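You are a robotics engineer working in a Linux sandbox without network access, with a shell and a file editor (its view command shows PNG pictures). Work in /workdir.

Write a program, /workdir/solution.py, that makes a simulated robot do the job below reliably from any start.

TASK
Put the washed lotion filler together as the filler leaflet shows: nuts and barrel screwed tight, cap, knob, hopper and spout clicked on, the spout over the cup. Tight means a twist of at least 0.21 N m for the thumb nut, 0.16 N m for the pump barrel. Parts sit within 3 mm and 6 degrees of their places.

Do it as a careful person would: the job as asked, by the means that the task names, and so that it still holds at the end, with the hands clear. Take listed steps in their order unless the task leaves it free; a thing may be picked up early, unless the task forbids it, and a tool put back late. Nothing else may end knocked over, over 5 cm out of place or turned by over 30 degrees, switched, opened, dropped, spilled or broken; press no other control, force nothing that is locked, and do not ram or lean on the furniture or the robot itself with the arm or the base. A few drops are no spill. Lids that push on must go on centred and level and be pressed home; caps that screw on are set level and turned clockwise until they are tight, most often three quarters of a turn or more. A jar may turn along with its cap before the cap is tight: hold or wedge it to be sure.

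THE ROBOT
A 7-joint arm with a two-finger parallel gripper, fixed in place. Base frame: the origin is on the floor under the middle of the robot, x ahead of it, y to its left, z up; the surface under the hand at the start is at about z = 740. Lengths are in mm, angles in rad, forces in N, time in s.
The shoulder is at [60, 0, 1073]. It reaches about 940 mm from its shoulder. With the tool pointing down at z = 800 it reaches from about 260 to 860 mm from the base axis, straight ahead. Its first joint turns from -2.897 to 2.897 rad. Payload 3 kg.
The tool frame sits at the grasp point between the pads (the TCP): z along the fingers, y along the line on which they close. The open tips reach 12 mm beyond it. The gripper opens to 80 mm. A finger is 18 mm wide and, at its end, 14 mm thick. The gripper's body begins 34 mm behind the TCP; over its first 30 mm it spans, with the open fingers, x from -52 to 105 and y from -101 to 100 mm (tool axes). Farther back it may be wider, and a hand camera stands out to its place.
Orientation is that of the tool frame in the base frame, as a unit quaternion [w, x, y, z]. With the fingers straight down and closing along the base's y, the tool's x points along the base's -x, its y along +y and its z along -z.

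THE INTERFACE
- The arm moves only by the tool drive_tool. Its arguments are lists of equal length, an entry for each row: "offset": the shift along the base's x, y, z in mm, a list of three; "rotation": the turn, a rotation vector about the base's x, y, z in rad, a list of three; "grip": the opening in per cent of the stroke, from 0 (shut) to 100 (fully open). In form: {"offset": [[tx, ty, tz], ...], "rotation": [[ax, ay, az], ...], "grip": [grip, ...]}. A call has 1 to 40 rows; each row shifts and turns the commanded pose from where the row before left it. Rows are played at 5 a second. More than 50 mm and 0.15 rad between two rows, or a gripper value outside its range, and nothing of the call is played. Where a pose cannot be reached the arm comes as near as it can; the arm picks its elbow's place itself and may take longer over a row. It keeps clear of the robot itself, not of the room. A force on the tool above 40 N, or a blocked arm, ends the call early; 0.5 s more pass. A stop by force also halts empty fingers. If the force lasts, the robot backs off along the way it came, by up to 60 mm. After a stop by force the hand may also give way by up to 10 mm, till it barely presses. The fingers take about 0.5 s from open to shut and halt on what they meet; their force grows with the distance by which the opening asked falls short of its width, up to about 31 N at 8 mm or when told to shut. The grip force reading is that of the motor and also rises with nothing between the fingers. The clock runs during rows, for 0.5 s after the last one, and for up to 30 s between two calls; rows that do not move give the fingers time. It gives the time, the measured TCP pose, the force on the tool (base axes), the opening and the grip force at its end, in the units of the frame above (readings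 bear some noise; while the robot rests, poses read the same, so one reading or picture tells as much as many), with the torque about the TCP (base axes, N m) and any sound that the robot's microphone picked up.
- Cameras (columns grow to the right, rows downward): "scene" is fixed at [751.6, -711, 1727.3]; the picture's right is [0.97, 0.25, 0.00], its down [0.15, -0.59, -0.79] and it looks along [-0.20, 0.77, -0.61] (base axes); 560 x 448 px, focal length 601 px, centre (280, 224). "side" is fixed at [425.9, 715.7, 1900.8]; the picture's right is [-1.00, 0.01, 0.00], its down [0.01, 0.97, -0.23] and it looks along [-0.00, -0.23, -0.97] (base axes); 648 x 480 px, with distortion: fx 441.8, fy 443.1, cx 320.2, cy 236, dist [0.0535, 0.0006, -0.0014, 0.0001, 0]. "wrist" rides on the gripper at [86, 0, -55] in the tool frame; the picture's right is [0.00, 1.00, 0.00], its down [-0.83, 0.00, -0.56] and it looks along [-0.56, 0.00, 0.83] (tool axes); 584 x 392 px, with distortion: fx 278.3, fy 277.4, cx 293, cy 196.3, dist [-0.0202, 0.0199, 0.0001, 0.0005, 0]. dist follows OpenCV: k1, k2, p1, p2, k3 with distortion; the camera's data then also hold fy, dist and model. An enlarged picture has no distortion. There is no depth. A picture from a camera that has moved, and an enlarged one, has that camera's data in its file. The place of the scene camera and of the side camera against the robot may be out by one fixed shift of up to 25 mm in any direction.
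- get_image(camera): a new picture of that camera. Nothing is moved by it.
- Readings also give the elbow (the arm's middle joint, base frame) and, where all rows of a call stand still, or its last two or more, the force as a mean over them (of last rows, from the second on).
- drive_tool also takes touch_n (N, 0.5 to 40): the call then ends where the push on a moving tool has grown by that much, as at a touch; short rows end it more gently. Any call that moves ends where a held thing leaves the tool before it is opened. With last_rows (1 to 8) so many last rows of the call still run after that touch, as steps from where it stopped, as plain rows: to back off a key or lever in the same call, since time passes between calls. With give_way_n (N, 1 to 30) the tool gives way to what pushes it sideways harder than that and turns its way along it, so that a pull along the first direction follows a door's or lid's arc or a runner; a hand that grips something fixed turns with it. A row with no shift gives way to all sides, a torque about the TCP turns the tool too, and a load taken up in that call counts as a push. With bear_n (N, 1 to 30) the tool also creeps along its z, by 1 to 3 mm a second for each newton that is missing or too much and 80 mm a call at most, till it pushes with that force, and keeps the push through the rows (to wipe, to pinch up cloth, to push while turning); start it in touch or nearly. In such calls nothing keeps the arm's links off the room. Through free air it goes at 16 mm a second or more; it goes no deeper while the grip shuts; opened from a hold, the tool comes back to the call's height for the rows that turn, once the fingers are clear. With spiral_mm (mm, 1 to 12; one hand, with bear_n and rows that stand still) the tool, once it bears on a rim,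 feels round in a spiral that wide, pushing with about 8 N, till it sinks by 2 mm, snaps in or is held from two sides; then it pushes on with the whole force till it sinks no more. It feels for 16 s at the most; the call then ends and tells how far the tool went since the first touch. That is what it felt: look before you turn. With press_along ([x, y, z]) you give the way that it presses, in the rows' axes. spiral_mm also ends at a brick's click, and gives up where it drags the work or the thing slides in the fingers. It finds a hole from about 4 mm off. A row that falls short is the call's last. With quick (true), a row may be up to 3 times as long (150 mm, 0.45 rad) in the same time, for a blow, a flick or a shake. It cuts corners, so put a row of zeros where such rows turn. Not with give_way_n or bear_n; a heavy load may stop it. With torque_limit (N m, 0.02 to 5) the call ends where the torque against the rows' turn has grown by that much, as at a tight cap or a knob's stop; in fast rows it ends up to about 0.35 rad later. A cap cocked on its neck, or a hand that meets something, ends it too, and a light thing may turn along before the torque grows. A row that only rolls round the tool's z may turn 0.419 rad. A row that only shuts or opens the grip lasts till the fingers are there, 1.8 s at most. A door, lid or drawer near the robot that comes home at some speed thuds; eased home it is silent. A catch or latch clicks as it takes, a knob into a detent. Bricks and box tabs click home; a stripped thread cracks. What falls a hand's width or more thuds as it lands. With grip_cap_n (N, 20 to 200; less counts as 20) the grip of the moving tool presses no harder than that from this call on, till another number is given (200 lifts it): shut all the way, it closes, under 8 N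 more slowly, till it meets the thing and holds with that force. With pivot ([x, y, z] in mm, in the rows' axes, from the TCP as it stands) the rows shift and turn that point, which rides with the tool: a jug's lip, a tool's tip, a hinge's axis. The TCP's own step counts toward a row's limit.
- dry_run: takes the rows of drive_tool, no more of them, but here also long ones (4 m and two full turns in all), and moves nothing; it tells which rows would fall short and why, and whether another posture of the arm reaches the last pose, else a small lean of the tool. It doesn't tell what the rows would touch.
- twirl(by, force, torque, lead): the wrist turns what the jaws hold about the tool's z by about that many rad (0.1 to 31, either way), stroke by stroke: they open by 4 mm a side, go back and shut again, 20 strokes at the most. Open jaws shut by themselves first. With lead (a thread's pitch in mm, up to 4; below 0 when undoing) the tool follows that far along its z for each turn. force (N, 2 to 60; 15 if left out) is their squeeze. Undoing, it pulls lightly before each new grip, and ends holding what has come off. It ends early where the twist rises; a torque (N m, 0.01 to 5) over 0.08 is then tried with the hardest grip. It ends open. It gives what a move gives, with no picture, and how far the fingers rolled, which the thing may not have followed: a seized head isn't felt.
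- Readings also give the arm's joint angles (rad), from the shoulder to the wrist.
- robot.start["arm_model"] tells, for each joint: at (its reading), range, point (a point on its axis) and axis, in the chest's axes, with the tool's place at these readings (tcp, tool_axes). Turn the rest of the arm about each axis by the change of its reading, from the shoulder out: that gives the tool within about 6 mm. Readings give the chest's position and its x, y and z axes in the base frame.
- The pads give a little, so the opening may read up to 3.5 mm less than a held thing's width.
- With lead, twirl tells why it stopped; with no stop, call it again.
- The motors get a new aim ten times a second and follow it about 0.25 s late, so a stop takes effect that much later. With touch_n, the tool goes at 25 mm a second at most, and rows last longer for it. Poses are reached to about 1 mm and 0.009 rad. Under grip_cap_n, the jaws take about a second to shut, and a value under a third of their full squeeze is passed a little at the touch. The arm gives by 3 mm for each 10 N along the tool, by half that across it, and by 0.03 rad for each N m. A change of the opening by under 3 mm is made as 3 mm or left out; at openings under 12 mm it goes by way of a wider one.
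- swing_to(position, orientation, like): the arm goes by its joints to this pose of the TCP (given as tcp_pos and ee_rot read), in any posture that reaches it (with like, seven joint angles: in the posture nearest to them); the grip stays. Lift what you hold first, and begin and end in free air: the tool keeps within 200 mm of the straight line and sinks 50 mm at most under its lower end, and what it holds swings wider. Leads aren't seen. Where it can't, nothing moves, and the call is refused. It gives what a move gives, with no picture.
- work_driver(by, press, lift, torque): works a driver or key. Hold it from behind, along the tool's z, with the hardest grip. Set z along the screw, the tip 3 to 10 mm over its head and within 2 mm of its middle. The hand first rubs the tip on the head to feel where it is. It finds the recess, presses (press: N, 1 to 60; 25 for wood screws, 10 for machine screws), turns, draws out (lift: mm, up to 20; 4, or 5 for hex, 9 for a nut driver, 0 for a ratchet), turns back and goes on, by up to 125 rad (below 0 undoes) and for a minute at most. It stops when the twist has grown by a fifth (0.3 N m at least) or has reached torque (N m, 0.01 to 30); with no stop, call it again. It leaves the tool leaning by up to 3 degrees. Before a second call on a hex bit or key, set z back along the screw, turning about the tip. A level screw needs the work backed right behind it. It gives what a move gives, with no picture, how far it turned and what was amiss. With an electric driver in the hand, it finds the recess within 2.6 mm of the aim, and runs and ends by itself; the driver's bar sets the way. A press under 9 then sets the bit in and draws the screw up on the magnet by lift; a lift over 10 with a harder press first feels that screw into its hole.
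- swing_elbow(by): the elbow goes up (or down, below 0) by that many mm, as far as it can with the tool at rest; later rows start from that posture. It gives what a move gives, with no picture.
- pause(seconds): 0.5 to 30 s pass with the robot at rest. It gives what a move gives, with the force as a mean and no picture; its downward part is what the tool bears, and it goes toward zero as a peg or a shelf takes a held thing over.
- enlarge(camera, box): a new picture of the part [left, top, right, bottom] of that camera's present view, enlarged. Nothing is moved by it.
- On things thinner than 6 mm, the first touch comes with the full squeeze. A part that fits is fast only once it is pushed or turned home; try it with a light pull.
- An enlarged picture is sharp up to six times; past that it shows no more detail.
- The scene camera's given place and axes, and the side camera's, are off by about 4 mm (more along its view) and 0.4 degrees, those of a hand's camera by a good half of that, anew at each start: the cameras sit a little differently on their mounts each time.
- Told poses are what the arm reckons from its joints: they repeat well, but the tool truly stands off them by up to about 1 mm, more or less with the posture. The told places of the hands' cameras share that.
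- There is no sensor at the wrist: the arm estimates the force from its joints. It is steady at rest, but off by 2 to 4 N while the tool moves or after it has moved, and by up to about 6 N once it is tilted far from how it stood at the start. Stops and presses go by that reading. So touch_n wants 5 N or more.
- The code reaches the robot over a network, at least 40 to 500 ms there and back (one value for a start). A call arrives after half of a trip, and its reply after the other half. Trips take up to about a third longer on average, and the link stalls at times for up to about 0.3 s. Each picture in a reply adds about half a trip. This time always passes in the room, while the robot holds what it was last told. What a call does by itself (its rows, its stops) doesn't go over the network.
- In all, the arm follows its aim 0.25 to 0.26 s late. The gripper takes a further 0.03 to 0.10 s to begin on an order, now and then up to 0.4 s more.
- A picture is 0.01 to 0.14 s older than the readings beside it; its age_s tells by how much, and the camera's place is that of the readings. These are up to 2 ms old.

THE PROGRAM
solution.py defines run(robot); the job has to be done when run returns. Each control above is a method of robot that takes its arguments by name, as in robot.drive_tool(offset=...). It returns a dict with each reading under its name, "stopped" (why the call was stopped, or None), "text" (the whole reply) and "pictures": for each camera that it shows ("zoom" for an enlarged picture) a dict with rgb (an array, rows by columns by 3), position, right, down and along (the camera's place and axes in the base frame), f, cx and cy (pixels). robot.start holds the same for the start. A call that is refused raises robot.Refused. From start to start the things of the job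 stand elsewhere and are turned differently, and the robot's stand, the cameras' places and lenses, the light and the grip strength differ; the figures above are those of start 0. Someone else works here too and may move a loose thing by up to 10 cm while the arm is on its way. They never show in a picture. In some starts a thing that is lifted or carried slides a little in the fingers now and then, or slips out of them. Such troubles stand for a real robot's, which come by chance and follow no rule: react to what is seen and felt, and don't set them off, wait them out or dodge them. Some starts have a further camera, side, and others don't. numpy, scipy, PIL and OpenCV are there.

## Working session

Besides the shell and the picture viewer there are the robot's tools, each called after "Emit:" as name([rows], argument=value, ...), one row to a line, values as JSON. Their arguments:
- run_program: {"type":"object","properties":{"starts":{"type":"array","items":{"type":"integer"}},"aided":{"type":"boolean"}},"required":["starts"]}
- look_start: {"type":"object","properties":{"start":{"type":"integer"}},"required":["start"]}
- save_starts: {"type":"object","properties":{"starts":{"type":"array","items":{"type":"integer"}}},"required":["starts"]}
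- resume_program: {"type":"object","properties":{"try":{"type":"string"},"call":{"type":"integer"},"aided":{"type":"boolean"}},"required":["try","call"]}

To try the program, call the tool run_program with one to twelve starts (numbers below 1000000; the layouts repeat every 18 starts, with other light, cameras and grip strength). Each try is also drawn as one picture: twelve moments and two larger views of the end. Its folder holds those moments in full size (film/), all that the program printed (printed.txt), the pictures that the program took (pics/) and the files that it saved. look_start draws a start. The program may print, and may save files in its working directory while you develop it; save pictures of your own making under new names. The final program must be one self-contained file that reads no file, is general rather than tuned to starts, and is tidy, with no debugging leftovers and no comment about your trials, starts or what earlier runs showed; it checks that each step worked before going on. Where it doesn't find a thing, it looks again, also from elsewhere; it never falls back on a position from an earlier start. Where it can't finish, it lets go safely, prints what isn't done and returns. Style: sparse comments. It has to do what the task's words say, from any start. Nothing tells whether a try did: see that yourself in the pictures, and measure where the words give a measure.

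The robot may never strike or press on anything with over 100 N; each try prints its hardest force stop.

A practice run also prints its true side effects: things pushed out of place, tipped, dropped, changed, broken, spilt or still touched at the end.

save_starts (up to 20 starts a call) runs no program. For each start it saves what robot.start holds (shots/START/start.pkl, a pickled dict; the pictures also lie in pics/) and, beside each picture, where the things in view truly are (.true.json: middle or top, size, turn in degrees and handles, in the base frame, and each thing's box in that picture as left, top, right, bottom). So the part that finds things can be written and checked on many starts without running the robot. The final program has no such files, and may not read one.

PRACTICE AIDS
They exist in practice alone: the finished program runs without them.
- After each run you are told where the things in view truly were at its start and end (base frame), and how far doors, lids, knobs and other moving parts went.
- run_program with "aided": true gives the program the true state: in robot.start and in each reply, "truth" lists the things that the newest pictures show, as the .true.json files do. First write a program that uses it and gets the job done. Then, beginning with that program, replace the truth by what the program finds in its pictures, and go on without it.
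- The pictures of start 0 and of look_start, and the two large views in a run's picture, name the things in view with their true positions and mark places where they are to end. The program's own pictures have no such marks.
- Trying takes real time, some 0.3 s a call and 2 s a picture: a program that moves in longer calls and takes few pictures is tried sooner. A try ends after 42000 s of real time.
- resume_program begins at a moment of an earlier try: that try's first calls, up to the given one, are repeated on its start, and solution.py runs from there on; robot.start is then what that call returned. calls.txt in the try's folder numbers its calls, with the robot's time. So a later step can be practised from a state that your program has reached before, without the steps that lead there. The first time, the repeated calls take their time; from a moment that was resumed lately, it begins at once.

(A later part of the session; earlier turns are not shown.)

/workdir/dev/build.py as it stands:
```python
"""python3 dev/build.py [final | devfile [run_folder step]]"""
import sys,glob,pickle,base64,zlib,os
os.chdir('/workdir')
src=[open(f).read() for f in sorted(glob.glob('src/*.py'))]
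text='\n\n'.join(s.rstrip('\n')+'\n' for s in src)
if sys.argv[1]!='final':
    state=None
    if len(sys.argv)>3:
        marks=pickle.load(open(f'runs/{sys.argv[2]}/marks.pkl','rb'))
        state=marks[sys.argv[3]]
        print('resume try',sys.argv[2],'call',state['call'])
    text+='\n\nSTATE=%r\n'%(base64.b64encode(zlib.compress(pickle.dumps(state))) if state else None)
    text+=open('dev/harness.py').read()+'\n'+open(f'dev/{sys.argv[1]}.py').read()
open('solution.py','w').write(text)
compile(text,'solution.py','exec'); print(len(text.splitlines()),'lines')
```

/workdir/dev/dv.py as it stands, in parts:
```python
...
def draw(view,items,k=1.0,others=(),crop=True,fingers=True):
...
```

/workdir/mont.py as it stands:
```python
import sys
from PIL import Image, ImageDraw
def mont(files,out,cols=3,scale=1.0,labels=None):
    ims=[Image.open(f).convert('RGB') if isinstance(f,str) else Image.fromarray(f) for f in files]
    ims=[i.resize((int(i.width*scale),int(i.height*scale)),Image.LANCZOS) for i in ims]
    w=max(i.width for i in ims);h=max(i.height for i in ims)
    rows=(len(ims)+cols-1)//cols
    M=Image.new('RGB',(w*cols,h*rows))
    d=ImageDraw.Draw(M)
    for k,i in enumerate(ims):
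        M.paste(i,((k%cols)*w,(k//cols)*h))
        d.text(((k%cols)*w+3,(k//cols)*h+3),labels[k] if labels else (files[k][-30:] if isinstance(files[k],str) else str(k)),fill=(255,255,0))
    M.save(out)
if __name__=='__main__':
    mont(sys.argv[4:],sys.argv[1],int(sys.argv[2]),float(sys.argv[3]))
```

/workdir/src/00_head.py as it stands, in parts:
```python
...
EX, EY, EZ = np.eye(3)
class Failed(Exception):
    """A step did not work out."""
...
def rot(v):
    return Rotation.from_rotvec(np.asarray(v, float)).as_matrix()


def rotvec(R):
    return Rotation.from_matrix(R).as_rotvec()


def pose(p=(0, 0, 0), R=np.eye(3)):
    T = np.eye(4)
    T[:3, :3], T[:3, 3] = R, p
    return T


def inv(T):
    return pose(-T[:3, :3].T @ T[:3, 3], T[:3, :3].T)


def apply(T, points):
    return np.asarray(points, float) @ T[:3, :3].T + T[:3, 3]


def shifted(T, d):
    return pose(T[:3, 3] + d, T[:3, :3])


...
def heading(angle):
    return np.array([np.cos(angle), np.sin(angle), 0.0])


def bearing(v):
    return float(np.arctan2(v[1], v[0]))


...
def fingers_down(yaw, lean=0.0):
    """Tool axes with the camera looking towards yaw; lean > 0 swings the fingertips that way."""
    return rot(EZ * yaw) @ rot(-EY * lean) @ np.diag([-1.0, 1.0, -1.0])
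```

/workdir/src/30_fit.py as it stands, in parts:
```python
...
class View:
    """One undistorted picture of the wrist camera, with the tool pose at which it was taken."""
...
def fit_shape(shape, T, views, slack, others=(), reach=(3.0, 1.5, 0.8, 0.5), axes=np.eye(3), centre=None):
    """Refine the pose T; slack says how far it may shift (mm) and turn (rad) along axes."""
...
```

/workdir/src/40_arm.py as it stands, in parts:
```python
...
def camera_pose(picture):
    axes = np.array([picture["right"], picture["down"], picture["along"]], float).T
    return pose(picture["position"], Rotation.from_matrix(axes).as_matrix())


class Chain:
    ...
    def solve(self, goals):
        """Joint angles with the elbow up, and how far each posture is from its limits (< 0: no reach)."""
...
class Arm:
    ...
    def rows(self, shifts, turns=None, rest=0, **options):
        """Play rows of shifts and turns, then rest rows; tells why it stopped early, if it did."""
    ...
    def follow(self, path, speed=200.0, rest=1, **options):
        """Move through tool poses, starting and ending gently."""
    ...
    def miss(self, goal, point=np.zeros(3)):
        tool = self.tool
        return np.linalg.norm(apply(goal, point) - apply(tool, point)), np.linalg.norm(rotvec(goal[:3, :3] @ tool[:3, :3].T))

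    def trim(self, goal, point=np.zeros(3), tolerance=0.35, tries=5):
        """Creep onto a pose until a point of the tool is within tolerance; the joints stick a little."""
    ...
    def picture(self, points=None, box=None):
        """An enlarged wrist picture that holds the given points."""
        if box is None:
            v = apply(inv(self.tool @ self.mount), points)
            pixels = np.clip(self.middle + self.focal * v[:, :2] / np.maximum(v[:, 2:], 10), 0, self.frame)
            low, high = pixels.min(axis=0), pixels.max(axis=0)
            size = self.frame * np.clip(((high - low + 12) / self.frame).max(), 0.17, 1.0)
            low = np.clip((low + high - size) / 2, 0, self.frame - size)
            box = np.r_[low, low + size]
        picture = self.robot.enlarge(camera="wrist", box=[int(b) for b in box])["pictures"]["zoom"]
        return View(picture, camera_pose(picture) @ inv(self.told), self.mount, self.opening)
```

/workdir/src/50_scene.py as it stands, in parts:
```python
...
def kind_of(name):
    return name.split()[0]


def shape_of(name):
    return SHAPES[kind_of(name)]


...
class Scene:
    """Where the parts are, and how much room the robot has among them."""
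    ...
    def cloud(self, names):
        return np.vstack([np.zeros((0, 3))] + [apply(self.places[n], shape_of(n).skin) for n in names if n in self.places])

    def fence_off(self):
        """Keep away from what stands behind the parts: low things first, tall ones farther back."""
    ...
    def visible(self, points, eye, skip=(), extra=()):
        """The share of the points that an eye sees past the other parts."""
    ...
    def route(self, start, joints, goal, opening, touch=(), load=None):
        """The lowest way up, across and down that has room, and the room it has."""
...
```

```bash
cd /workdir && cat > dev/harness.py <<'E'

import pickle,base64,zlib,sys,time,json
np.set_printoptions(precision=2,suppress=True,linewidth=200)
STATE=pickle.loads(zlib.decompress(base64.b64decode(STATE))) if STATE else None
NAMES={'filler base':'base','valve block':'block','check valve':'valve','port cover':'cover','thumb nut':'nut','pump barrel':'barrel','barrel cap':'cap','dose collar':'collar','plunger knob':'knob','drip cup':'cup','hopper lid':'lid'}
class Tap:
    def __init__(self,robot):
        self.r=robot; self.n=STATE['call'] if STATE else 0; self.Refused=robot.Refused; self.start=dict(robot.start); self.clock=0; self.truth=robot.start.get('truth')
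        if STATE:
            for k,v in STATE['start'].items(): self.start[k]=v
    def __getattr__(self,name):
        def f(**k):
            self.n+=1
            out=getattr(self.r,name)(**k)
            self.clock=out.get('clock',self.clock)
            if out.get('truth'): self.truth=out['truth']
            if out.get('stopped') or name not in('drive_tool','enlarge','get_image','dry_run') or 'sound' in out or 'bear_n' in k:
                log('   >',name,{a:b for a,b in k.items() if a not in('offset','rotation','grip')},'|',' '.join(l for l in out['text'].split('\n') if l.split(':')[0] not in SKIP)[:420])
            return out
        return f
SKIP=('clock','tcp_pos','ee_rot','joint angles','elbow','chest position','chest axes','grasp_force','truth')
TAP=None; MARKS={}; FITS=[]
def log(*a): print(f'[{TAP.n} {TAP.clock:.0f}s]',*a)
def show(T):
    return f'{T[:3,3]} z{T[:3,2]*100} yaw{np.degrees(bearing(T[:3,0])):.1f}'
def record(tag,name,T,views):
    FITS.append((tag,name,T.copy(),[(v.call,v.tool,v.mount.copy(),v.opening) for v in views]))
def mark(w,step):
    s=TAP.start; lens=s['pictures']['wrist']
    keep={k:s[k] for k in('arm_model','chest position','chest axes','tcp_pos')}
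    keep['pictures']={'wrist':{**lens,'rgb':np.zeros(lens['rgb'].shape,np.uint8)}}
    plain=lambda o:{k:v for k,v in vars(o).items() if k not in('arm','scene','chain','robot','reading','views')}
    MARKS[step]=pickle.loads(pickle.dumps(dict(call=TAP.n,step=step,start=keep,worker=plain(w),scene=plain(w.scene),arm=plain(w.arm))))
    log('== mark',step); dump()
def dump():
    pickle.dump(MARKS,open('marks.pkl','wb')); pickle.dump(FITS,open('fits.pkl','wb'))
def restore(w,robot):
    for k in('worker','scene','arm'): vars(w if k=='worker' else getattr(w,k)).update(STATE[k])
    w.arm.reading=robot.start
    if 'tcp_pos' not in robot.start: w.arm.rows([],rest=1)
def tell(*names):
    for t in TAP.truth or []:
        n=NAMES.get(t['name'],t['name'])
        if n in names: log('   truth',n,t['centre'],t['foot_top_z'],'yaw',t['yaw'],'tilt',t['tilt'],{k:v for k,v in t.items() if k not in('name','centre','size','yaw','tilt','foot_top_z','box')} or '')
def seed(w):
    count={}
    for t in TAP.start['truth']:
        n=NAMES.get(t['name'],t['name']); count[n]=count.get(n,0)+1
        T=pose(t['centre'],rot(EZ*np.radians(t['yaw']))); T[2,3]=t['foot_top_z'][0]
        if t['tilt']>45: continue
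        if n=='spout': T[:3,3]+=33.5*T[:3,1]
        w.scene.places[n+(f' {count[n]}' if n in('valve','nut') else '')]=T
    w.scene.places['hopper']=w.scene.places['piston']@pose([-94,100,0])
E
python3 - <<'E'
s=open('/workdir/src/40_arm.py').read()
s=s.replace('''        return View(picture, camera_pose(picture) @ inv(self.told), self.mount, self.opening)
''','''        view = View(picture, camera_pose(picture) @ inv(self.told), self.mount, self.opening)
        view.call = TAP.n  #dev
        return view
''')
open('/workdir/src/40_arm.py','w').write(s)
E
cat > src/60_hands.py <<'E'
# ---------------------------------------------------------------- handling

STRIPS = ("block", "gasket", "cover")
# Width between the pads, and height of the grasp point over the part's bottom.
HOLDS = {"block": (50, 22), "valve": (12, 29), "gasket": (50, 9), "cover": (50, 11), "nut": (29.4, 14),
         "barrel": (38, 86), "piston": (10, 128), "cap": (45, 14), "collar": (24, 14), "knob": (32, 21),
         "cup": (52, 19), "spout": (24, 17), "hopper": (58, 102), "lid": (18, 28)}
SPINS = np.arange(24) * np.pi / 12


def backed(tool, distance):
    return shifted(tool, -distance * tool[:3, 2])


class Worker:
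    def __init__(self, robot):
        self.arm = Arm(robot)
        self.scene = Scene(self.arm.chain)
        self.held, self.grip = None, None

    @property
    def load(self):
        return (shape_of(self.held), self.grip) if self.held else None

    def travel(self, goal, touch=()):
        arm = self.arm
        path, room = self.scene.route(arm.tool, arm.joints, goal, arm.opening, touch, self.load)
        stopped = arm.follow(path)
        log('travel', goal[:3, 3], 'top', round(path[len(path) // 2][2, 3]), 'room', round(room, 1), 'miss', np.array(arm.miss(goal)) * [1, 100], 'q', arm.joints, arm.chain.solve(goal[None])[0][0])  #dev
        if stopped:
            raise Failed(f"the arm stopped on its way: {stopped}")

    def rate(self, tools, opening, touch, rises=(), backs=(), load=None, watch=None):
        """Merit of each tool pose, with the poses above and behind it that lead there; below 0 it won't do."""
        chain, scene = self.arm.chain, self.scene
        ways = np.array([[t] + [shifted(t, EZ * d) for d in rises] + [backed(t, d) for d in backs] for t in tools])
        joints, reach = chain.solve(ways.reshape(-1, 4, 4))
        joints, reach = joints.reshape(len(ways), -1, 7), reach.reshape(len(ways), -1).min(axis=1)
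        merit = np.full(len(ways), -10.0)
        for k in np.flatnonzero(reach > 0):
            room = scene.room(ways[k], opening, touch, load, joints[k]).min()
            merit[k] = room - 3
            if room > 3:
                share = 1.0 if watch is None else scene.visible(watch, (ways[k, -1] @ self.arm.mount)[:3, 3], touch)
                ease = 1 - 0.03 * abs(joints[k, 0, 6] - self.arm.joints[6])
                merit[k] = min(room / 16, 1) * min(0.3 + reach[k] * 2, 1) * (0.3 + 0.7 * share) * ease
        return merit

    def refit(self, name, views, slack, reach=(3.0, 1.5, 0.8, 0.5)):
        others = self.scene.others(name) + ([(self.load[0], views[0].tool @ self.grip)] if self.held else [])
        fit = fit_shape(shape_of(name), self.scene.places[name], views, slack, others, reach)
        log('  fit', name, show(fit.T), 'moved', fit.T[:3, 3] - self.scene.places[name][:3, 3], f'score {fit.score:.2f} seen {fit.seen:.2f}'); record('fit', name, fit.T, views)  #dev
        self.scene.places[name] = fit.T
        return fit

    def picture(self, *names, margin=8):
        points = [self.scene.cloud(names)]
        if self.held in names:
            points.append(apply(self.arm.tool @ self.grip, self.load[0].skin))
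        points = np.vstack(points)
        return self.arm.picture(np.vstack([points + margin * d for d in np.vstack([np.eye(3), -np.eye(3)])]))

    def weigh_up(self, view):
        """Measure how the held part sits in the fingers."""
        shape, tool = shape_of(self.held), view.tool
        slack = (3, 1.0, 0.5, 0.01, 0.04, 0.01)
        fit = fit_shape(shape, tool @ self.grip, [view], slack, (), axes=tool[:3, :3], centre=tool[:3, 3])
        grip = inv(tool) @ fit.T
        change = grip @ inv(self.grip)
        log('  in hand', self.held, change[:3, 3], rotvec(change[:3, :3]) * 100, f'score {fit.score:.2f} seen {fit.seen:.2f}'); record('hand', self.held, fit.T, [view])  #dev
        self.grip = grip
        return fit

    def lower(self, distance, touch=7.0, way=-EZ, step=5.0):
        """Go straight on until something is touched; tells how far it got."""
        start = self.arm.tool[:3, 3]
        n = int(np.ceil(distance / step))
        self.arm.rows([way * distance / n] * n, touch_n=touch)
        return (self.arm.tool[:3, 3] - start) @ way
E
cat > dev/x1.py <<'E'
def pick(w,name,leans=(0,),extra=12,height=None):
    arm,sc=w.arm,w.scene; kind=kind_of(name); width,h=HOLDS[kind]; h=height or h
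    spins=(0,np.pi) if kind in STRIPS else SPINS
    H=[pose(EZ*h,fingers_down(s,l)) for l in leans for s in spins]
    op=min(80,width+extra)
    m=w.rate([sc.places[name]@x for x in H],op,(name,),backs=(35,75),watch=sc.cloud([name])[::7]); x=H[int(np.argmax(m))]; log('merit',m.max())
    arm.asked=op
    w.travel(backed(sc.places[name]@x,75),(name,))
    v=[w.picture(name)]; sl=(5,5,0.3,0,0,0.05 if kind in STRIPS else 0)
    w.refit(name,v,sl,(5,3,1.5,.8,.5))
    arm.follow([backed(sc.places[name]@x,32)]); v.append(w.picture(name)); w.refit(name,v,sl)
    arm.trim(backed(sc.places[name]@x,32),tolerance=0.6)
    d=w.lower(32,10,arm.tool[:3,2]); log('lowered',d,arm.force)
    f0=arm.force
    arm.grip(0); arm.rows([],rest=3); log('opening',arm.opening,arm.reading['grasp_force'],arm.force,arm.reading['ft_torque'])
    T=sc.places.pop(name); w.held=name; G=inv(arm.tool)@T
    c=apply(inv(x),EZ*h); now=apply(G,EZ*h); w.grip=shifted(inv(x),[now[0],0,now[2]]); log('grasp off',now)
    arm.rows([EZ*2,EZ*5,EZ*8,EZ*10,EZ*10],rest=4); log('lifted',arm.opening,arm.force,arm.reading['ft_torque'])
    w.weigh_up(w.picture(name)); tell(kind)
def put(w,seat,rise,target,spins=SPINS,touch=7,over=2,look=25,side=(0,0,0)):
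    arm,sc=w.arm,w.scene; name=w.held
    S=[pose(R=rot(EZ*s)) for s in spins]
    tools=[seat()@s@inv(w.grip) for s in S]
    m=w.rate(tools,HOLDS[kind_of(name)][0]+8,(),rises=(rise/2,rise+look),watch=apply(seat(),[[0,0,rise]])); s=S[int(np.argmax(m))]; log('merit',m.max())
    goal=lambda up:shifted(seat()@s@inv(w.grip),EZ*up)
    w.travel(goal(rise+look)@pose(side))
    v=w.picture(target); w.refit(target,[v],(2,2,0.2,0,0,0.01 if target in STRIPS+('base',) else 0)); w.weigh_up(w.picture(name))
    arm.follow([goal(rise+look),goal(rise+4)],speed=100); arm.trim(goal(rise+4),w.grip[:3,3]); log('trimmed',np.array(arm.miss(goal(rise+4),w.grip[:3,3]))*[1,100])
    d=w.lower(rise+4+over,touch); arm.rows([],rest=3)
    log('lowered',d,'of',rise+4,'off',(arm.tool@w.grip)[:3,3]-seat()[:3,3],arm.force,arm.reading['ft_torque'])
def drop(w,up=60,extra=10):
    arm,sc=w.arm,w.scene; name=w.held
    sc.places[name]=arm.tool@w.grip; w.held=None
    arm.grip(HOLDS[kind_of(name)][0]+extra); arm.follow([shifted(arm.tool,EZ*up)],speed=120)
    w.refit(name,[w.picture(name)],(1,1,3,0.01,0.01,0.01)); tell(kind_of(name))
def run(robot):
    global TAP
    TAP=Tap(robot); w=Worker(TAP); P=w.scene.places
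    if STATE: restore(w,robot); P=w.scene.places
    else:
        seed(w); w.scene.fence_off()
        m=pickle.loads(MOUNT); w.arm.mount[:]=m
    def on(name,x,y,z): return lambda:P[name]@pose([x,y,z])
    def block():
        B=P['base']
        w.travel(pose(B[:3,3]-heading(bearing(B[:3,3]))*20+EZ*150,fingers_down(bearing(B[:3,3])))); v=[w.picture('base')]
        w.refit('base',v,(5,5,0,0,0,.05))
        pick(w,'block',(0,-.2),8); put(w,on('base',0,ROW_Y,PLATE),65,'base',(0,np.pi),side=(0,0,0)); drop(w)
    def valve(k):
        pick(w,f'valve {k}'); put(w,on('block',PORT_X*(2*k-3),0,28),0,'block',over=30); drop(w,40)
    def gasket():
        pick(w,'gasket',(0,-.2),8); put(w,on('block',0,0,28),37,'block',(0,np.pi)); drop(w)
    def cover():
        pick(w,'cover',(0,-.2),8); put(w,on('gasket',0,0,4.1),33,'gasket',(0,)); drop(w)
    def nut():
        pick(w,'nut 1'); put(w,on('cover',STUD_X,0,10.4),23,'cover')
    steps=dict(block=block,valve1=lambda:valve(1),valve2=lambda:valve(2),gasket=gasket,cover=cover,nut=nut)
    names=list(steps)
    try:
        for n in names[names.index(STATE['step']) if STATE else 0:]:
            mark(w,n); steps[n]()
        mark(w,'end')
    finally: dump()
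E
python3 - <<'E'
import pickle
m=pickle.load(open('/workdir/dev/mounts.pkl','rb')); print(m.keys())
k=list(m)[0]; print(k,m[k])
open('/workdir/dev/x1.py','a').write('MOUNT=%r\n'%pickle.dumps(m[k].tolist()))
E
python3 dev/build.py x1
```

```text
dict_keys(['006_start0', '006_start5', '006_start12'])
006_start0 [[ 4.91058960e-04 -8.26120862e-01 -5.63492751e-01  8.64073690e+01]
 [ 9.99999820e-01  2.11618036e-04  5.61208279e-04 -2.40915725e+00]
 [-3.44380638e-04 -5.63492925e-01  8.26120817e-01 -5.67978555e+01]
 [ 0.00000000e+00  0.00000000e+00  0.00000000e+00  1.00000000e+00]]
978 lines
```

```bash
cd /workdir && ls -la src dev && wc -l solution.py && tail -5 solution.py | cut -c1-200
```

```text
dev:
total 56
drwxr-xr-x 2 agent agent 4096 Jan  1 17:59 .
drwxr-xr-x 8 agent agent 4096 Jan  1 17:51 ..
-rw-r--r-- 1 agent agent  754 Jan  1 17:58 build.py
-rw-r--r-- 1 agent agent 2678 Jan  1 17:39 collect.py
-rw-r--r-- 1 agent agent 6135 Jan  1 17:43 dims.py
-rw-r--r-- 1 agent agent 1393 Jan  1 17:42 dv.py
-rw-r--r-- 1 agent agent 1386 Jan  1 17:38 handfit.py
-rw-r--r-- 1 agent agent 3235 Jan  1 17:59 harness.py
-rw-r--r-- 1 agent agent  713 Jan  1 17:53 layouts.py
-rw-r--r-- 1 agent agent  642 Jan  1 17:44 mounts.pkl
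-rw-r--r-- 1 agent agent 1423 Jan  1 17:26 x0.py
-rw-r--r-- 1 agent agent 4277 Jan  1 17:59 x1.py

src:
total 64
drwxr-xr-x 2 agent agent 4096 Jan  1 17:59 .
drwxr-xr-x 8 agent agent 4096 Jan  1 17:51 ..
-rw-r--r-- 1 agent agent 2156 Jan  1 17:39 00_head.py
-rw-r--r-- 1 agent agent 5334 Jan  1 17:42 10_shape.py
-rw-r--r-- 1 agent agent 4404 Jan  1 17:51 20_parts.py
-rw-r--r-- 1 agent agent 8088 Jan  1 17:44 30_fit.py
-rw-r--r-- 1 agent agent 8342 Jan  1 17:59 40_arm.py
-rw-r--r-- 1 agent agent 6570 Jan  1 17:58 50_scene.py
-rw-r--r-- 1 agent agent 4199 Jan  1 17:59 60_hands.py
978 solution.py
        for n in names[names.index(STATE['step']) if STATE else 0:]:
            mark(w,n); steps[n]()
        mark(w,'end')
    finally: dump()
MOUNT=b'\x80\x04\x95\xa5\x00\x00\x00\x00\x00\x00\x00]\x94(]\x94(G?@\x17M\x16\'O\x96G\xbf\xeao\x95\x04\x98J\x01G\xbf\xe2\x08!\xf3\r\x95\x93G@U\x9a\x12U\xa1\x96\xb3e]\x94(G?\xef\xff\xff\x9fo\x10\x81G?+\
```

Emit:
run_program(starts=[0], aided=true)

```text
start 0: the program ran to its end; ended at 203 s after 162 calls; force stops 0; side effects: fill nut0 is still touched; picture: runs/007_start0/film.png
truly, at the start (base frame, mm): filler base middle [361.0, 452.0, 777.0], turned -46.0 degrees; valve block middle [213.0, 739.0, 759.0], turned -45.0 degrees; check valve middle [-35.0, 633.0, 759.0], turned 179.0 degrees; check valve middle [46.0, 601.0, 759.0], turned 134.0 degrees; gasket middle [103.0, 629.0, 755.0], turned -45.0 degrees; port cover middle [158.0, 684.0, 766.0], turned -45.0 degrees; piston middle [576.0, 221.0, 812.0], turned -45.0 degrees; dose collar middle [602.0, 112.0, 753.0], turned -135.0 degrees; drip cup middle [415.0, 220.0, 756.0], turned -117.0 degrees; hopper lid middle [501.0, 309.0, 760.0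], turned -5.0 degrees; thumb nut middle [74.0, 553.0, 753.0], turned -45.0 degrees; thumb nut middle [213.0, 385.0, 748.0], turned -146.0 degrees; pump barrel middle [647.0, 292.0, 792.0], turned -45.0 degrees; barrel cap middle [498.0, 143.0, 754.0], turned -45.0 degrees; plunger knob middle [534.0, 97.0, 758.0], turned 118.0 degrees; spout middle [657.0, 210.0, 754.0], turned 82.0 degrees
truly, at the end (base frame, mm): filler base middle [361.0, 452.0, 777.0], turned -46.0 degrees; valve block middle [389.0, 480.0, 765.0], turned -46.0 degrees; check valve middle [349.0, 524.0, 780.0], turned 145.0 degrees; check valve middle [427.0, 441.0, 777.0], turned 78.0 degrees; gasket middle [383.0, 475.0, 808.0], turned -47.0 degrees; port cover middle [368.0, 464.0, 807.0], turned -45.0 degrees; piston middle [576.0, 221.0, 812.0], turned -45.0 degrees; dose collar middle [602.0, 112.0, 753.0], turned -135.0 degrees; drip cup middle [415.0, 220.0, 756.0], turned -117.0 degrees; hopper lid middle [501.0, 309.0, 760.0], turned -5.0 degrees; thumb nut middle [455.0, 409.0, 838.0], turned -106.0 degrees; thumb nut middle [213.0, 385.0, 748.0], turned -146.0 degrees; pump barrel middle [647.0, 292.0, 792.0], turned -45.0 degrees; barrel cap middle [498.0, 143.0, 754.0], turned -45.0 degrees; plunger knob middle [534.0, 97.0, 758.0], turned 118.0 degrees; spout middle [657.0, 210.0, 754.0], turned 82.0 degrees
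0.58
[132 165s] trimmed [0.59 0.26]
[133 167s]    > drive_tool {'touch_n': 7} | ft_force: [-0.5, -0.9, -2.7] ft_torque: [0.03, -0.08, -0.05] opening: 50.0 joints allow a turn about the tool's z of: [4.014, -2.967] stopped in row 8: the force on the tool changed by as much as was asked; the commanded pose now lies on the row's line, as far along as the tool got
[134 169s] lowered 36.10000000000002 of 37 off [ 0.11 -0.23  1.38] [-0.35 -0.72 -3.06] [0.04, -0.07, -0.05]
[137 172s]   fit cover [385.44 480.54 819.75] z[  0.41   0.33 100.  ] yaw-45.8 moved [-0.13 -0.15 -0.73] score 0.26 seen 0.86
[137 172s]    truth cover [368.0, 464.0, 807.0] [779.0, 835.0] yaw -45.0 tilt 70 
[137 172s] == mark nut
[137 172s] merit 0.9971934758712513
[138 175s] travel [ 74. 553. 834.] top 860 room 25.0 miss [0.97 0.49] q [ 0.93  0.49  0.59  2.18 -0.49  0.6  -0.73] [ 1.55  0.4  -0.    2.21 -0.    0.53 -1.07]
[139 175s]   fit nut 1 [ 73.58 552.72 745.  ] z[  0.   0. 100.] yaw-45.0 moved [-0.42 -0.28  0.  ] score 0.92 seen 1.00
[141 177s]   fit nut 1 [ 73.59 552.69 745.09] z[  0.   0. 100.] yaw-45.0 moved [ 0.01 -0.03  0.09] score 0.91 seen 1.00
[147 184s] lowered 31.495669200322247 [-0.2  0.4  1.2]
[149 186s] opening 28.7 30.9 [-0.12  0.41  1.27] [-0.07, -0.14, -0.14]
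[149 186s] grasp off [ 0.14  0.28 -0.39]
[150 189s] lifted 28.7 [ 0.24 -0.41 -1.76] [-0.02, -0.02, -0.27]
[151 189s]   in hand nut 1 [ 0.71 -0.14 -0.16] [-0.09 -0.33 -0.  ] score 0.91 seen 0.76
[151 189s]    truth nut [74.0, 553.0, 788.0] [780.0, 797.0] yaw -45.0 tilt 0 
[151 189s]    truth nut [213.0, 385.0, 748.0] [740.0, 757.0] yaw -146.0 tilt 0 
[151 189s] merit 0.635050750228593
[152 192s] travel [455.15 409.81 891.54] top 845 room 16.6 miss [0.36 0.35] q [ 0.44  0.34  0.37  2.14 -0.19  0.7  -0.63] [ 0.8   0.32 -0.    2.14 -0.    0.68 -0.75]
[153 192s]   fit cover [385.46 480.49 819.74] z[  0.42   0.33 100.  ] yaw-46.1 moved [ 0.02 -0.05 -0.  ] score 0.22 seen 0.63
[154 192s]   in hand nut 1 [ 0.13 -0.01 -0.09] [0.05 0.14 0.  ] score 0.88 seen 0.76
[160 199s] trimmed [0.36 0.54]
[161 201s]    > drive_tool {'touch_n': 7} | ft_force: [0.6, -1.2, 1.4] ft_torque: [0.14, 0.05, -0.26] opening: 28.7 joints allow a turn about the tool's z of: [3.491, -3.491] stopped in row 6: the force on the tool changed by as much as was asked; the commanded pose now lies on the row's line, as far along as the tool got
[162 202s] lowered 28.0 of 27 off [ 0.24 -0.14 -0.65] [ 0.56 -1.18  1.46] [0.15, 0.04, -0.26]
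[162 202s] == mark end
```

```bash
cd /workdir && cut -c1-330 runs/007_start0/printed.txt | head -135 | sed 's/joints allow a turn about the tool.s z of//; s/the force on the tool changed by as much.*//'
```

```text
[0 0s] == mark block
[1 3s] travel [348.52 436.37 890.  ] top 936 room 25.0 miss [0.2  0.46] q [ 0.69  0.22  0.29  2.32 -0.1   0.62  0.16] [ 0.99  0.21 -0.    2.32 -0.    0.61  0.09]
[2 3s]   fit base [360.43 451.39 740.  ] z[  0.   0. 100.] yaw-45.5 moved [-0.57 -0.61  0.  ] score 0.86 seen 0.93
[2 3s] merit -8.685179229060395
[3 7s] travel [223.54 728.46 840.5 ] top 863 room 25.0 miss [0.29 0.51] q [1.27 0.85 0.07 1.42 0.17 0.79 1.98] [1.29 0.85 0.05 1.42 0.2  0.78 1.97]
[4 7s]   fit block [212.38 738.67 745.06] z[  0.   0. 100.] yaw-44.9 moved [-0.62 -0.33  0.06] score 0.99 seen 0.81
[6 9s]   fit block [212.16 738.59 745.12] z[  0.   0. 100.] yaw-44.9 moved [-0.22 -0.08  0.06] score 0.94 seen 0.72
[12 16s] lowered 32.18138630546041 [ 1.  -0.1  1.2]
[14 19s] opening 50.0 30.4 [-0.16 -0.94  0.8 ] [-0.09, -0.06, -0.09]
[14 19s] grasp off [-0.1   0.18 -0.45]
[15 21s] lifted 50.0 [ 0.66 -0.98 -6.55] [0.22, 0.12, -0.23]
[16 21s]   in hand block [ 0.41 -0.16 -0.32] [ 0.04 -0.6  -0.17] score 0.95 seen 0.40
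[16 21s]    truth block [213.0, 739.0, 794.0] [780.0, 808.0] yaw -45.0 tilt 0 
[16 21s] merit 0.9838389762534316
[17 25s] travel [389.2  479.42 861.18] top 861 room 25.0 miss [0.22 0.81] q [0.94 0.41 0.   2.12 0.35 0.61 1.45] [0.89 0.4  0.05 2.12 0.32 0.61 1.47]
[18 25s]   fit base [359.97 451.05 739.99] z[  0.   0. 100.] yaw-45.5 moved [-0.47 -0.34 -0.01] score 0.94 seen 0.33
[19 25s]   in hand block [ 0.09 -0.01 -0.07] [ 0.03  0.05 -0.05] score 0.96 seen 0.40
[25 31s] trimmed [0.59 0.9 ]
[26 34s]    > drive_tool {'touch_n': 7} | ft_force: [0.8, -0.1, -4.7] ft_torque: [0.19, -0.13, -0.06] opening: 50.0 : [0.873, -5.934] stopped in row 9: 
[27 35s] lowered 30.5 of 69 off [ 0.2   0.42 38.12] [ 0.37  1.22 -4.35] [0.16, -0.15, -0.11]
[30 38s]   fit block [388.48 479.59 786.51] z[  0.72  -0.44 100.  ] yaw-45.3 moved [-0.2   0.08 -1.6 ] score 0.21 seen 0.83
[30 38s]    truth block [389.0, 480.0, 765.0] [751.0, 779.0] yaw -46.0 tilt 0 
[30 38s] == mark valve1
[30 38s] merit 0.999086436793751
[31 42s] travel [-35. 633. 849.] top 859 room 25.0 miss [0.3  0.76] q [ 1.52  0.58  0.21  1.86 -0.18  0.71  1.59] [ 1.72  0.57 -0.    1.87 -0.    0.71  1.48]
[32 42s]   fit valve 1 [-35.95 632.28 745.02] z[  0.   0. 100.] yaw179.0 moved [-0.95 -0.72  0.02] score 0.94 seen 1.00
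[34 44s]   fit valve 1 [-35.97 632.28 745.13] z[  0.   0. 100.] yaw179.0 moved [-0.02  0.    0.11] score 0.94 seen 1.00
[40 50s] lowered 31.905305602122784 [-0.4  0.2  1.8]
[42 53s] opening 11.0 31.3 [-0.37  0.12  1.82] [-0.19, -0.08, -0.17]
[42 53s] grasp off [ 0.15  0.53 -0.13]
[43 55s] lifted 11.0 [-0.49  0.29 -1.72] [-0.11, -0.19, -0.25]
[44 55s]   in hand valve 1 [-0.23  0.01 -0.35] [-0.55  1.07  0.  ] score 0.89 seen 0.62
[44 55s]    truth valve [-35.0, 632.0, 795.0] [780.0, 810.0] yaw 179.0 tilt 1 
[44 55s]    truth valve [46.0, 601.0, 759.0] [745.0, 774.0] yaw 134.0 tilt 0 
[44 55s] merit 0.9995680692379114
[45 59s] travel [350.14 518.47 868.47] top 868 room 24.4 miss [0.48 0.58] q [ 1.12  0.43 -0.06  2.05  0.04  0.67  1.57] [ 1.06  0.42 -0.    2.05 -0.    0.67  1.59]
[46 59s]   fit block [387.52 480.94 786.5 ] z[  0.72  -0.44 100.  ] yaw-45.3 moved [-0.97  1.35 -0.  ] score 0.43 seen 0.49
[47 59s]   in hand valve 1 [ 0.19 -0.12 -0.18] [-0.45 -0.11  0.  ] score 0.85 seen 0.62
[53 66s] trimmed [1.1  0.67]
[55 69s] lowered 34.39999999999998 of 4 off [ -0.07  -0.7  -29.59] [ 0.2  -0.38  0.61] [0.09, -0.12, -0.15]
[58 72s]   fit valve 1 [348.96 519.2  785.37] z[ 0.67 -0.82 99.99] yaw134.4 moved [0. 0. 0.] score 0.00 seen 0.00
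[58 72s]    truth valve [348.0, 524.0, 780.0] [759.0, 801.0] yaw 145.0 tilt 42 
[58 72s]    truth valve [46.0, 601.0, 759.0] [745.0, 774.0] yaw 134.0 tilt 0 
[58 72s] == mark valve2
[58 72s] merit 0.9987227158568289
[59 75s] travel [ 46. 601. 849.] top 851 room 25.0 miss [0.51 0.69] q [ 1.45  0.48  0.15  2.02 -0.11  0.65  1.69] [ 1.59  0.48 -0.    2.03 -0.    0.64  1.61]
[60 75s]   fit valve 2 [ 45.21 600.1  745.  ] z[  0.   0. 100.] yaw134.0 moved [-0.79 -0.9  -0.  ] score 0.95 seen 1.00
[62 77s]   fit valve 2 [ 45.22 600.2  745.12] z[  0.   0. 100.] yaw134.0 moved [0.01 0.1  0.12] score 0.93 seen 1.00
[63 79s] lowered 32.00247663654199 [ 0.4 -1.4  1.2]
[65 82s] opening 10.8 31.3 [ 0.4  -1.44  1.16] [0.17, -0.08, 0.01]
[65 82s] grasp off [-0.52 -0.29 -0.22]
[66 84s] lifted 10.8 [-0.24 -1.15 -2.32] [0.16, -0.15, -0.11]
[67 84s]   in hand valve 2 [ 0.07 -0.04 -0.19] [-0.48  0.05 -0.  ] score 0.82 seen 0.62
[67 84s]    truth valve [348.0, 524.0, 780.0] [759.0, 801.0] yaw 145.0 tilt 42 
[67 84s]    truth valve [46.0, 600.0, 794.0] [779.0, 809.0] yaw 134.0 tilt 1 
[67 84s] merit 0.9987607884710932
[68 88s] travel [426.33 441.96 867.65] top 868 room 24.2 miss [1.01 1.1 ] q [ 1.02  0.38 -0.14  2.13  0.09  0.65  1.61] [0.88 0.38 0.   2.13 0.01 0.64 1.66]
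[69 88s]   fit block [386.68 480.89 786.5 ] z[  0.72  -0.44 100.  ] yaw-45.3 moved [-0.84 -0.05 -0.  ] score 0.21 seen 0.43
[70 88s]   in hand valve 2 [ 0.27 -0.06 -0.19] [-0.41 -0.13 -0.  ] score 0.87 seen 0.62
[76 95s] trimmed [0.68 0.87]
[78 98s] lowered 34.60000000000002 of 4 off [  0.34   0.14 -30.56] [ 0.16 -0.87  0.97] [0.05, -0.07, -0.02]
[81 101s]   fit valve 2 [425.88 441.78 783.49] z[  0.28  -0.32 100.  ] yaw90.1 moved [0. 0. 0.] score 0.00 seen 0.00
[81 101s]    truth valve [348.0, 524.0, 780.0] [759.0, 801.0] yaw 145.0 tilt 42 
[81 101s]    truth valve [427.0, 441.0, 777.0] [763.0, 792.0] yaw 78.0 tilt 0 
[81 101s] == mark gasket
[81 101s] merit 0.9266020109149533
[82 107s] travel [103. 629. 837.] top 844 room 25.0 miss [0.73 0.72] q [ 1.03  0.65  0.5   1.88 -0.45  0.73 -0.57] [ 1.5   0.57 -0.    1.9  -0.    0.67 -0.85]
[83 107s]   fit gasket [102.33 629.07 752.94] z[  0.   0. 100.] yaw-44.9 moved [-0.67  0.07 -0.06] score 0.99 seen 0.81
[85 109s]   fit gasket [102.27 629.01 753.09] z[  0.   0. 100.] yaw-44.9 moved [-0.06 -0.06  0.14] score 0.96 seen 0.81
[91 116s] lowered 32.601388044002704 [-0.5 -1.   1.5]
[93 118s] opening 49.8 31.0 [-0.54 -0.92  1.76] [0.12, -0.03, -0.29]
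[93 118s] grasp off [-0.03  0.01 -0.29]
[94 121s] lifted 49.8 [ 0.03 -1.51 -2.71] [0.09, -0.01, -0.27]
[95 121s]   in hand gasket [ 1.61 -0.17 -0.64] [-0.14  0.05  0.53] score 0.92 seen 0.57
[95 121s]    truth gasket [102.0, 629.0, 790.0] [788.0, 792.0] yaw -45.0 tilt 0 
[95 121s] merit 0.6988159061553352
[96 124s] travel [385.7  481.73 884.58] top 885 room 25.0 miss [0.57 0.48] q [ 0.5   0.41  0.48  2.1  -0.28  0.69 -1.19] [ 0.97  0.36  0.    2.11  0.01  0.67 -1.39]
[97 124s]   fit block [386.68 480.89 786.5 ] z[  0.72  -0.44 100.  ] yaw-45.3 moved [0. 0. 0.] score 0.00 seen 0.00
[98 124s]   in hand gasket [ 0.11 -0.01 -0.12] [-0.07  0.09  0.06] score 0.96 seen 0.57
[104 131s] trimmed [0.61 0.91]
[105 134s]    > drive_tool {'touch_n': 7} | ft_force: [-1.0, 0.1, 1.8] ft_torque: [-0.12, -0.16, -0.06] opening: 49.8 : [4.014, -2.967] stopped in row 9: 
[106 135s] lowered 40.200000000000045 of 41 off [ 0.93 -0.04  1.23] [-0.89 -0.34  1.4 ] [-0.09, -0.17, -0.08]
[109 138s]   fit gasket [385.44 480.9  814.99] z[  0.46   0.6  100.  ] yaw-45.4 moved [-2.37  0.18 -0.74] score 0.98 seen 0.81
[109 138s]    truth gasket [386.0, 481.0, 817.0] [815.0, 819.0] yaw -46.0 tilt 0 
[109 138s] == mark cover
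[109 138s] merit 0.9920095290231554
[110 141s] travel [158. 684. 839.] top 859 room 25.0 miss [1.14 0.4 ] q [ 1.04  0.79  0.46  1.6  -0.43  0.85 -0.68] [ 1.43  0.72 -0.    1.62 -0.    0.8  -0.93]
[111 141s]   fit cover [157.86 683.85 752.91] z[  0.   0. 100.] yaw-44.9 moved [-0.14 -0.15 -0.09] score 0.91 seen 0.86
[113 143s]   fit cover [157.68 683.83 752.8 ] z[  0.   0. 100.] yaw-44.9 moved [-0.18 -0.02 -0.11] score 0.87 seen 0.86
[119 150s] lowered 32.896861084706906 [ 0.3 -0.5  1.1]
[121 152s] opening 50.0 31.3 [ 0.23 -1.07  1.07] [0.16, -0.08, -0.22]
[121 152s] grasp off [ 1.1  -0.43 -0.8 ]
[122 155s] lifted 50.0 [-0.39 -0.17 -5.11] [-0.06, -0.06, -0.2]
[123 155s]   in hand cover [ 1.37 -0.22 -0.24] [-0.41 -0.17 -0.22] score 0.88 seen 0.58
[123 155s]    truth cover [158.0, 684.0, 801.0] [788.0, 814.0] yaw -45.0 tilt 0 
[123 155s] merit 0.7001062349407907
[124 158s] travel [383.62 482.6  887.05] top 887 room 25.0 miss [0.41 0.95] q [ 0.5   0.4   0.49  2.09 -0.3   0.71 -1.16] [ 0.98  0.36 -0.    2.1  -0.    0.69 -1.36]
[125 158s]   fit gasket [385.44 480.9  814.99] z[  0.46   0.6  100.  ] yaw-45.4 moved [0. 0. 0.] score 0.00 seen 0.00
[126 158s]   in hand cover [ 0.06  0.01 -0.04] [-0.01  0.04  0.01] score 0.88 seen 0.58
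[132 165s] trimmed [0.59 0.26]
[133 167s]    > drive_tool {'touch_n': 7} | ft_force: [-0.5, -0.9, -2.7] ft_torque: [0.03, -0.08, -0.05] opening: 50.0 : [4.014, -2.967] stopped in row 8: 
[134 169s] lowered 36.10000000000002 of 37 off [ 0.11 -0.23  1.38] [-0.35 -0.72 -3.06] [0.04, -0.07, -0.05]
[137 172s]   fit cover [385.44 480.54 819.75] z[  0.41   0.33 100.  ] yaw-45.8 moved [-0.13 -0.15 -0.73] score 0.26 seen 0.86
[137 172s]    truth cover [368.0, 464.0, 807.0] [779.0, 835.0] yaw -45.0 tilt 70 
[137 172s] == mark nut
[137 172s] merit 0.9971934758712513
[138 175s] travel [ 74. 553. 834.] top 860 room 25.0 miss [0.97 0.49] q [ 0.93  0.49  0.59  2.18 -0.49  0.6  -0.73] [ 1.55  0.4  -0.    2.21 -0.    0.53 -1.07]
[139 175s]   fit nut 1 [ 73.58 552.72 745.  ] z[  0.   0. 100.] yaw-45.0 moved [-0.42 -0.28  0.  ] score 0.92 seen 1.00
[141 177s]   fit nut 1 [ 73.59 552.69 745.09] z[  0.   0. 100.] yaw-45.0 moved [ 0.01 -0.03  0.09] score 0.91 seen 1.00
[147 184s] lowered 31.495669200322247 [-0.2  0.4  1.2]
[149 186s] opening 28.7 30.9 [-0.12  0.41  1.27] [-0.07, -0.14, -0.14]
[149 186s] grasp off [ 0.14  0.28 -0.39]
[150 189s] lifted 28.7 [ 0.24 -0.41 -1.76] [-0.02, -0.02, -0.27]
[151 189s]   in hand nut 1 [ 0.71 -0.14 -0.16] [-0.09 -0.33 -0.  ] score 0.91 seen 0.76
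[151 189s]    truth nut [74.0, 553.0, 788.0] [780.0, 797.0] yaw -45.0 tilt 0 
[151 189s]    truth nut [213.0, 385.0, 748.0] [740.0, 757.0] yaw -146.0 tilt 0 
[151 189s] merit 0.635050750228593
[152 192s] travel [455.15 409.81 891.54] top 845 room 16.6 miss [0.36 0.35] q [ 0.44  0.34  0.37  2.14 -0.19  0.7  -0.63] [ 0.8   0.32 -0.    2.14 -0.    0.68 -0.75]
[153 192s]   fit cover [385.46 480.49 819.74] z[  0.42   0.33 100.  ] yaw-46.1 moved [ 0.02 -0.05 -0.  ] score 0.22 seen 0.63
[154 192s]   in hand nut 1 [ 0.13 -0.01 -0.09] [0.05 0.14 0.  ] score 0.88 seen 0.76
[160 199s] trimmed [0.36 0.54]
[161 201s]    > drive_tool {'touch_n': 7} | ft_force: [0.6, -1.2, 1.4] ft_torque: [0.14, 0.05, -0.26] opening: 28.7 : [3.491, -3.491] stopped in row 6: 
[162 202s] lowered 28.0 of 27 off [ 0.24 -0.14 -0.65] [ 0.56 -1.18  1.46] [0.15, 0.04, -0.26]
[162 202s] == mark end
```

View /workdir/runs/007_start0/film.png

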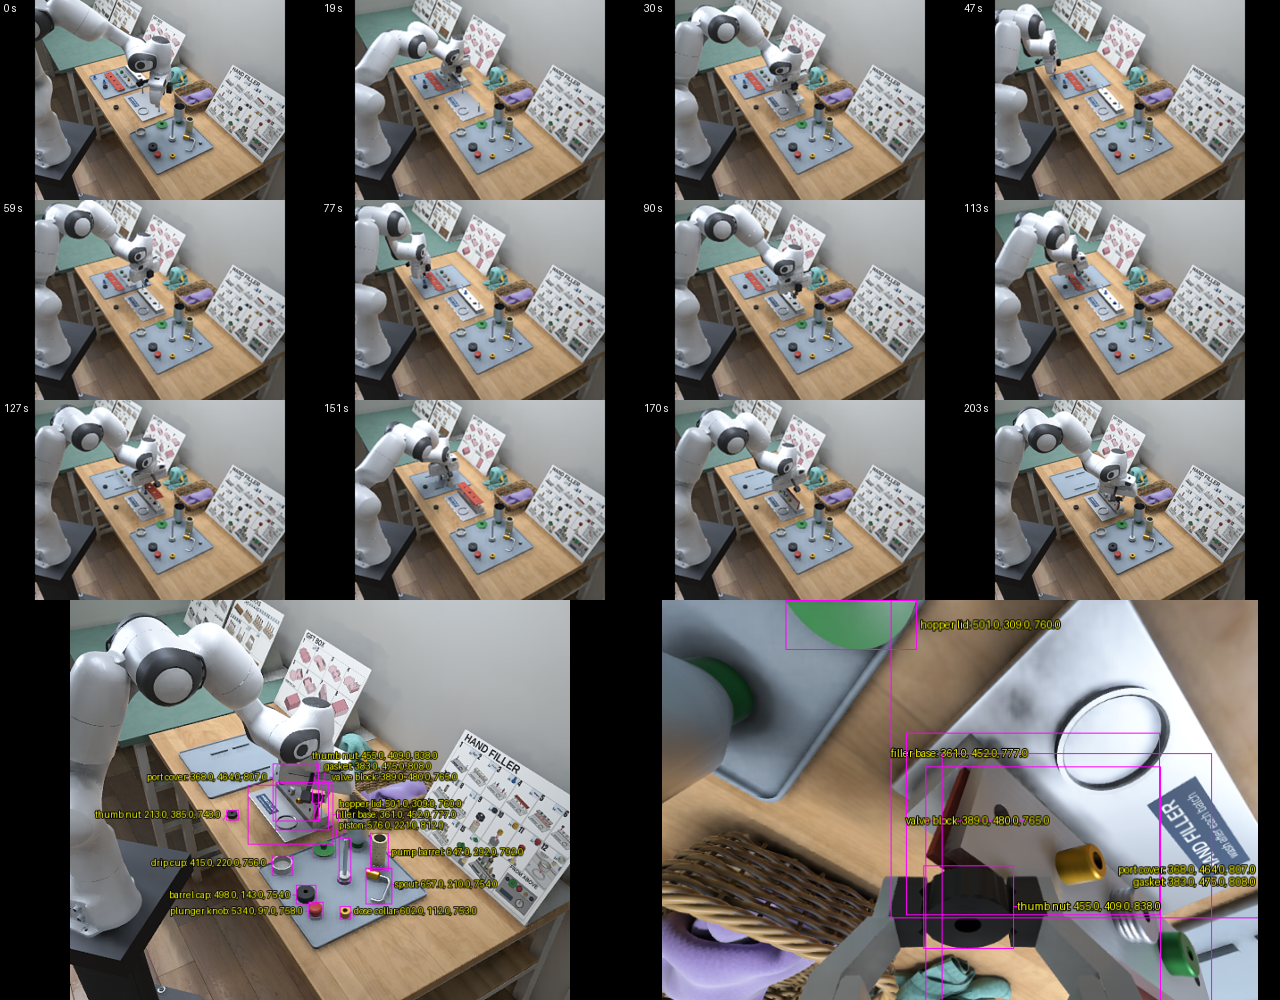

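```bash
cd /workdir && cat >> dev/dv.py <<'E'
def getview(run,call,tool,mount,opening):
    from PIL import Image
    p=json.load(open(f'/workdir/runs/{run}/pics/{call:03d}_zoom.json')); p['rgb']=np.array(Image.open(f'/workdir/runs/{run}/pics/{call:03d}_zoom.png').convert('RGB'))
    v=View(p,tool,mount,opening); v.call=call; return v
def fits(run): return pickle.load(open(f'/workdir/runs/{run}/fits.pkl','rb'))
def sheet(run,calls,out='/tmp/f.png',cols=3,k=1.0):
    F=fits(run); ims=[];lab=[]
    for c in calls:
        its=[f for f in F if any(v[0]==c for v in f[3])]
        if not its: print('no fit at',c); continue
        v=getview(run,*[v for v in its[-1][3] if v[0]==c][0]); last={f[1]:f[2] for f in its}
        ims.append(draw(v,[(shape_of(n),T) for n,T in last.items()],k,crop=False)); lab.append(f'{c} '+' '.join(last))
    mont(ims,out,cols,1.0,lab)
E
cat > dev/sheet.py <<'E'
exec(open('/workdir/dev/dv.py').read())
sheet(sys.argv[1],[int(a) for a in sys.argv[2:]])
E
python3 dev/sheet.py 007_start0 16 18 44 95 123 151
cat > dev/x2.py <<'E'
def run(robot):
    global TAP
    TAP=Tap(robot); w=Worker(TAP); arm=w.arm
    arm.follow([pose([400,470,900],fingers_down(0.9))])
    def ramp(label,d,r,n,rest=0):
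        T0=arm.tool; out=[]
        for i in range(n):
            arm.rows([d],[r],rest=rest); T=arm.tool
            out.append(np.r_[T[:3,3]-T0[:3,3],rotvec(T[:3,:3]@T0[:3,:3].T)*1000])
        print(label); print(np.array(out).T.round(1))
    Z=np.zeros(3); t=heading(0.9+np.pi/2); r=heading(0.9)
    print(arm.reading['ee_rot'],arm.reading['joint angles'],arm.reading['tcp_pos'],arm.reading['text'])
    ramp('still',Z,Z,4)
    ramp('x+.3',EX*.3,Z,14); ramp('x-.3',-EX*.3,Z,14)
    ramp('yaw+2',Z,EZ*.002,14); ramp('yaw-2',Z,-EZ*.002,14)
    ramp('down4',-EZ*4,Z,8); ramp('up4',EZ*4,Z,8)
    ramp('rx+2',Z,EX*.002,12); ramp('rx-2',Z,-EX*.002,12)
E
python3 dev/build.py x2
```

```text
931 linesTraceback (most recent call last):
  File "/workdir/dev/sheet.py", line 2, in <module>
    sheet(sys.argv[1],[int(a) for a in sys.argv[2:]])
    ~~~~~^^^^^^^^^^^^^^^^^^^^^^^^^^^^^^^^^^^^^^^^^^^^
  File "<string>", line 34, in sheet
  File "<string>", line 26, in getview
FileNotFoundError: [Errno 2] No such file or directory: '/workdir/runs/007_start0/pics/016_zoom.json'
```

View /tmp/f.png

```text
The path /tmp/f.png does not exist. Please provide a valid path.
```

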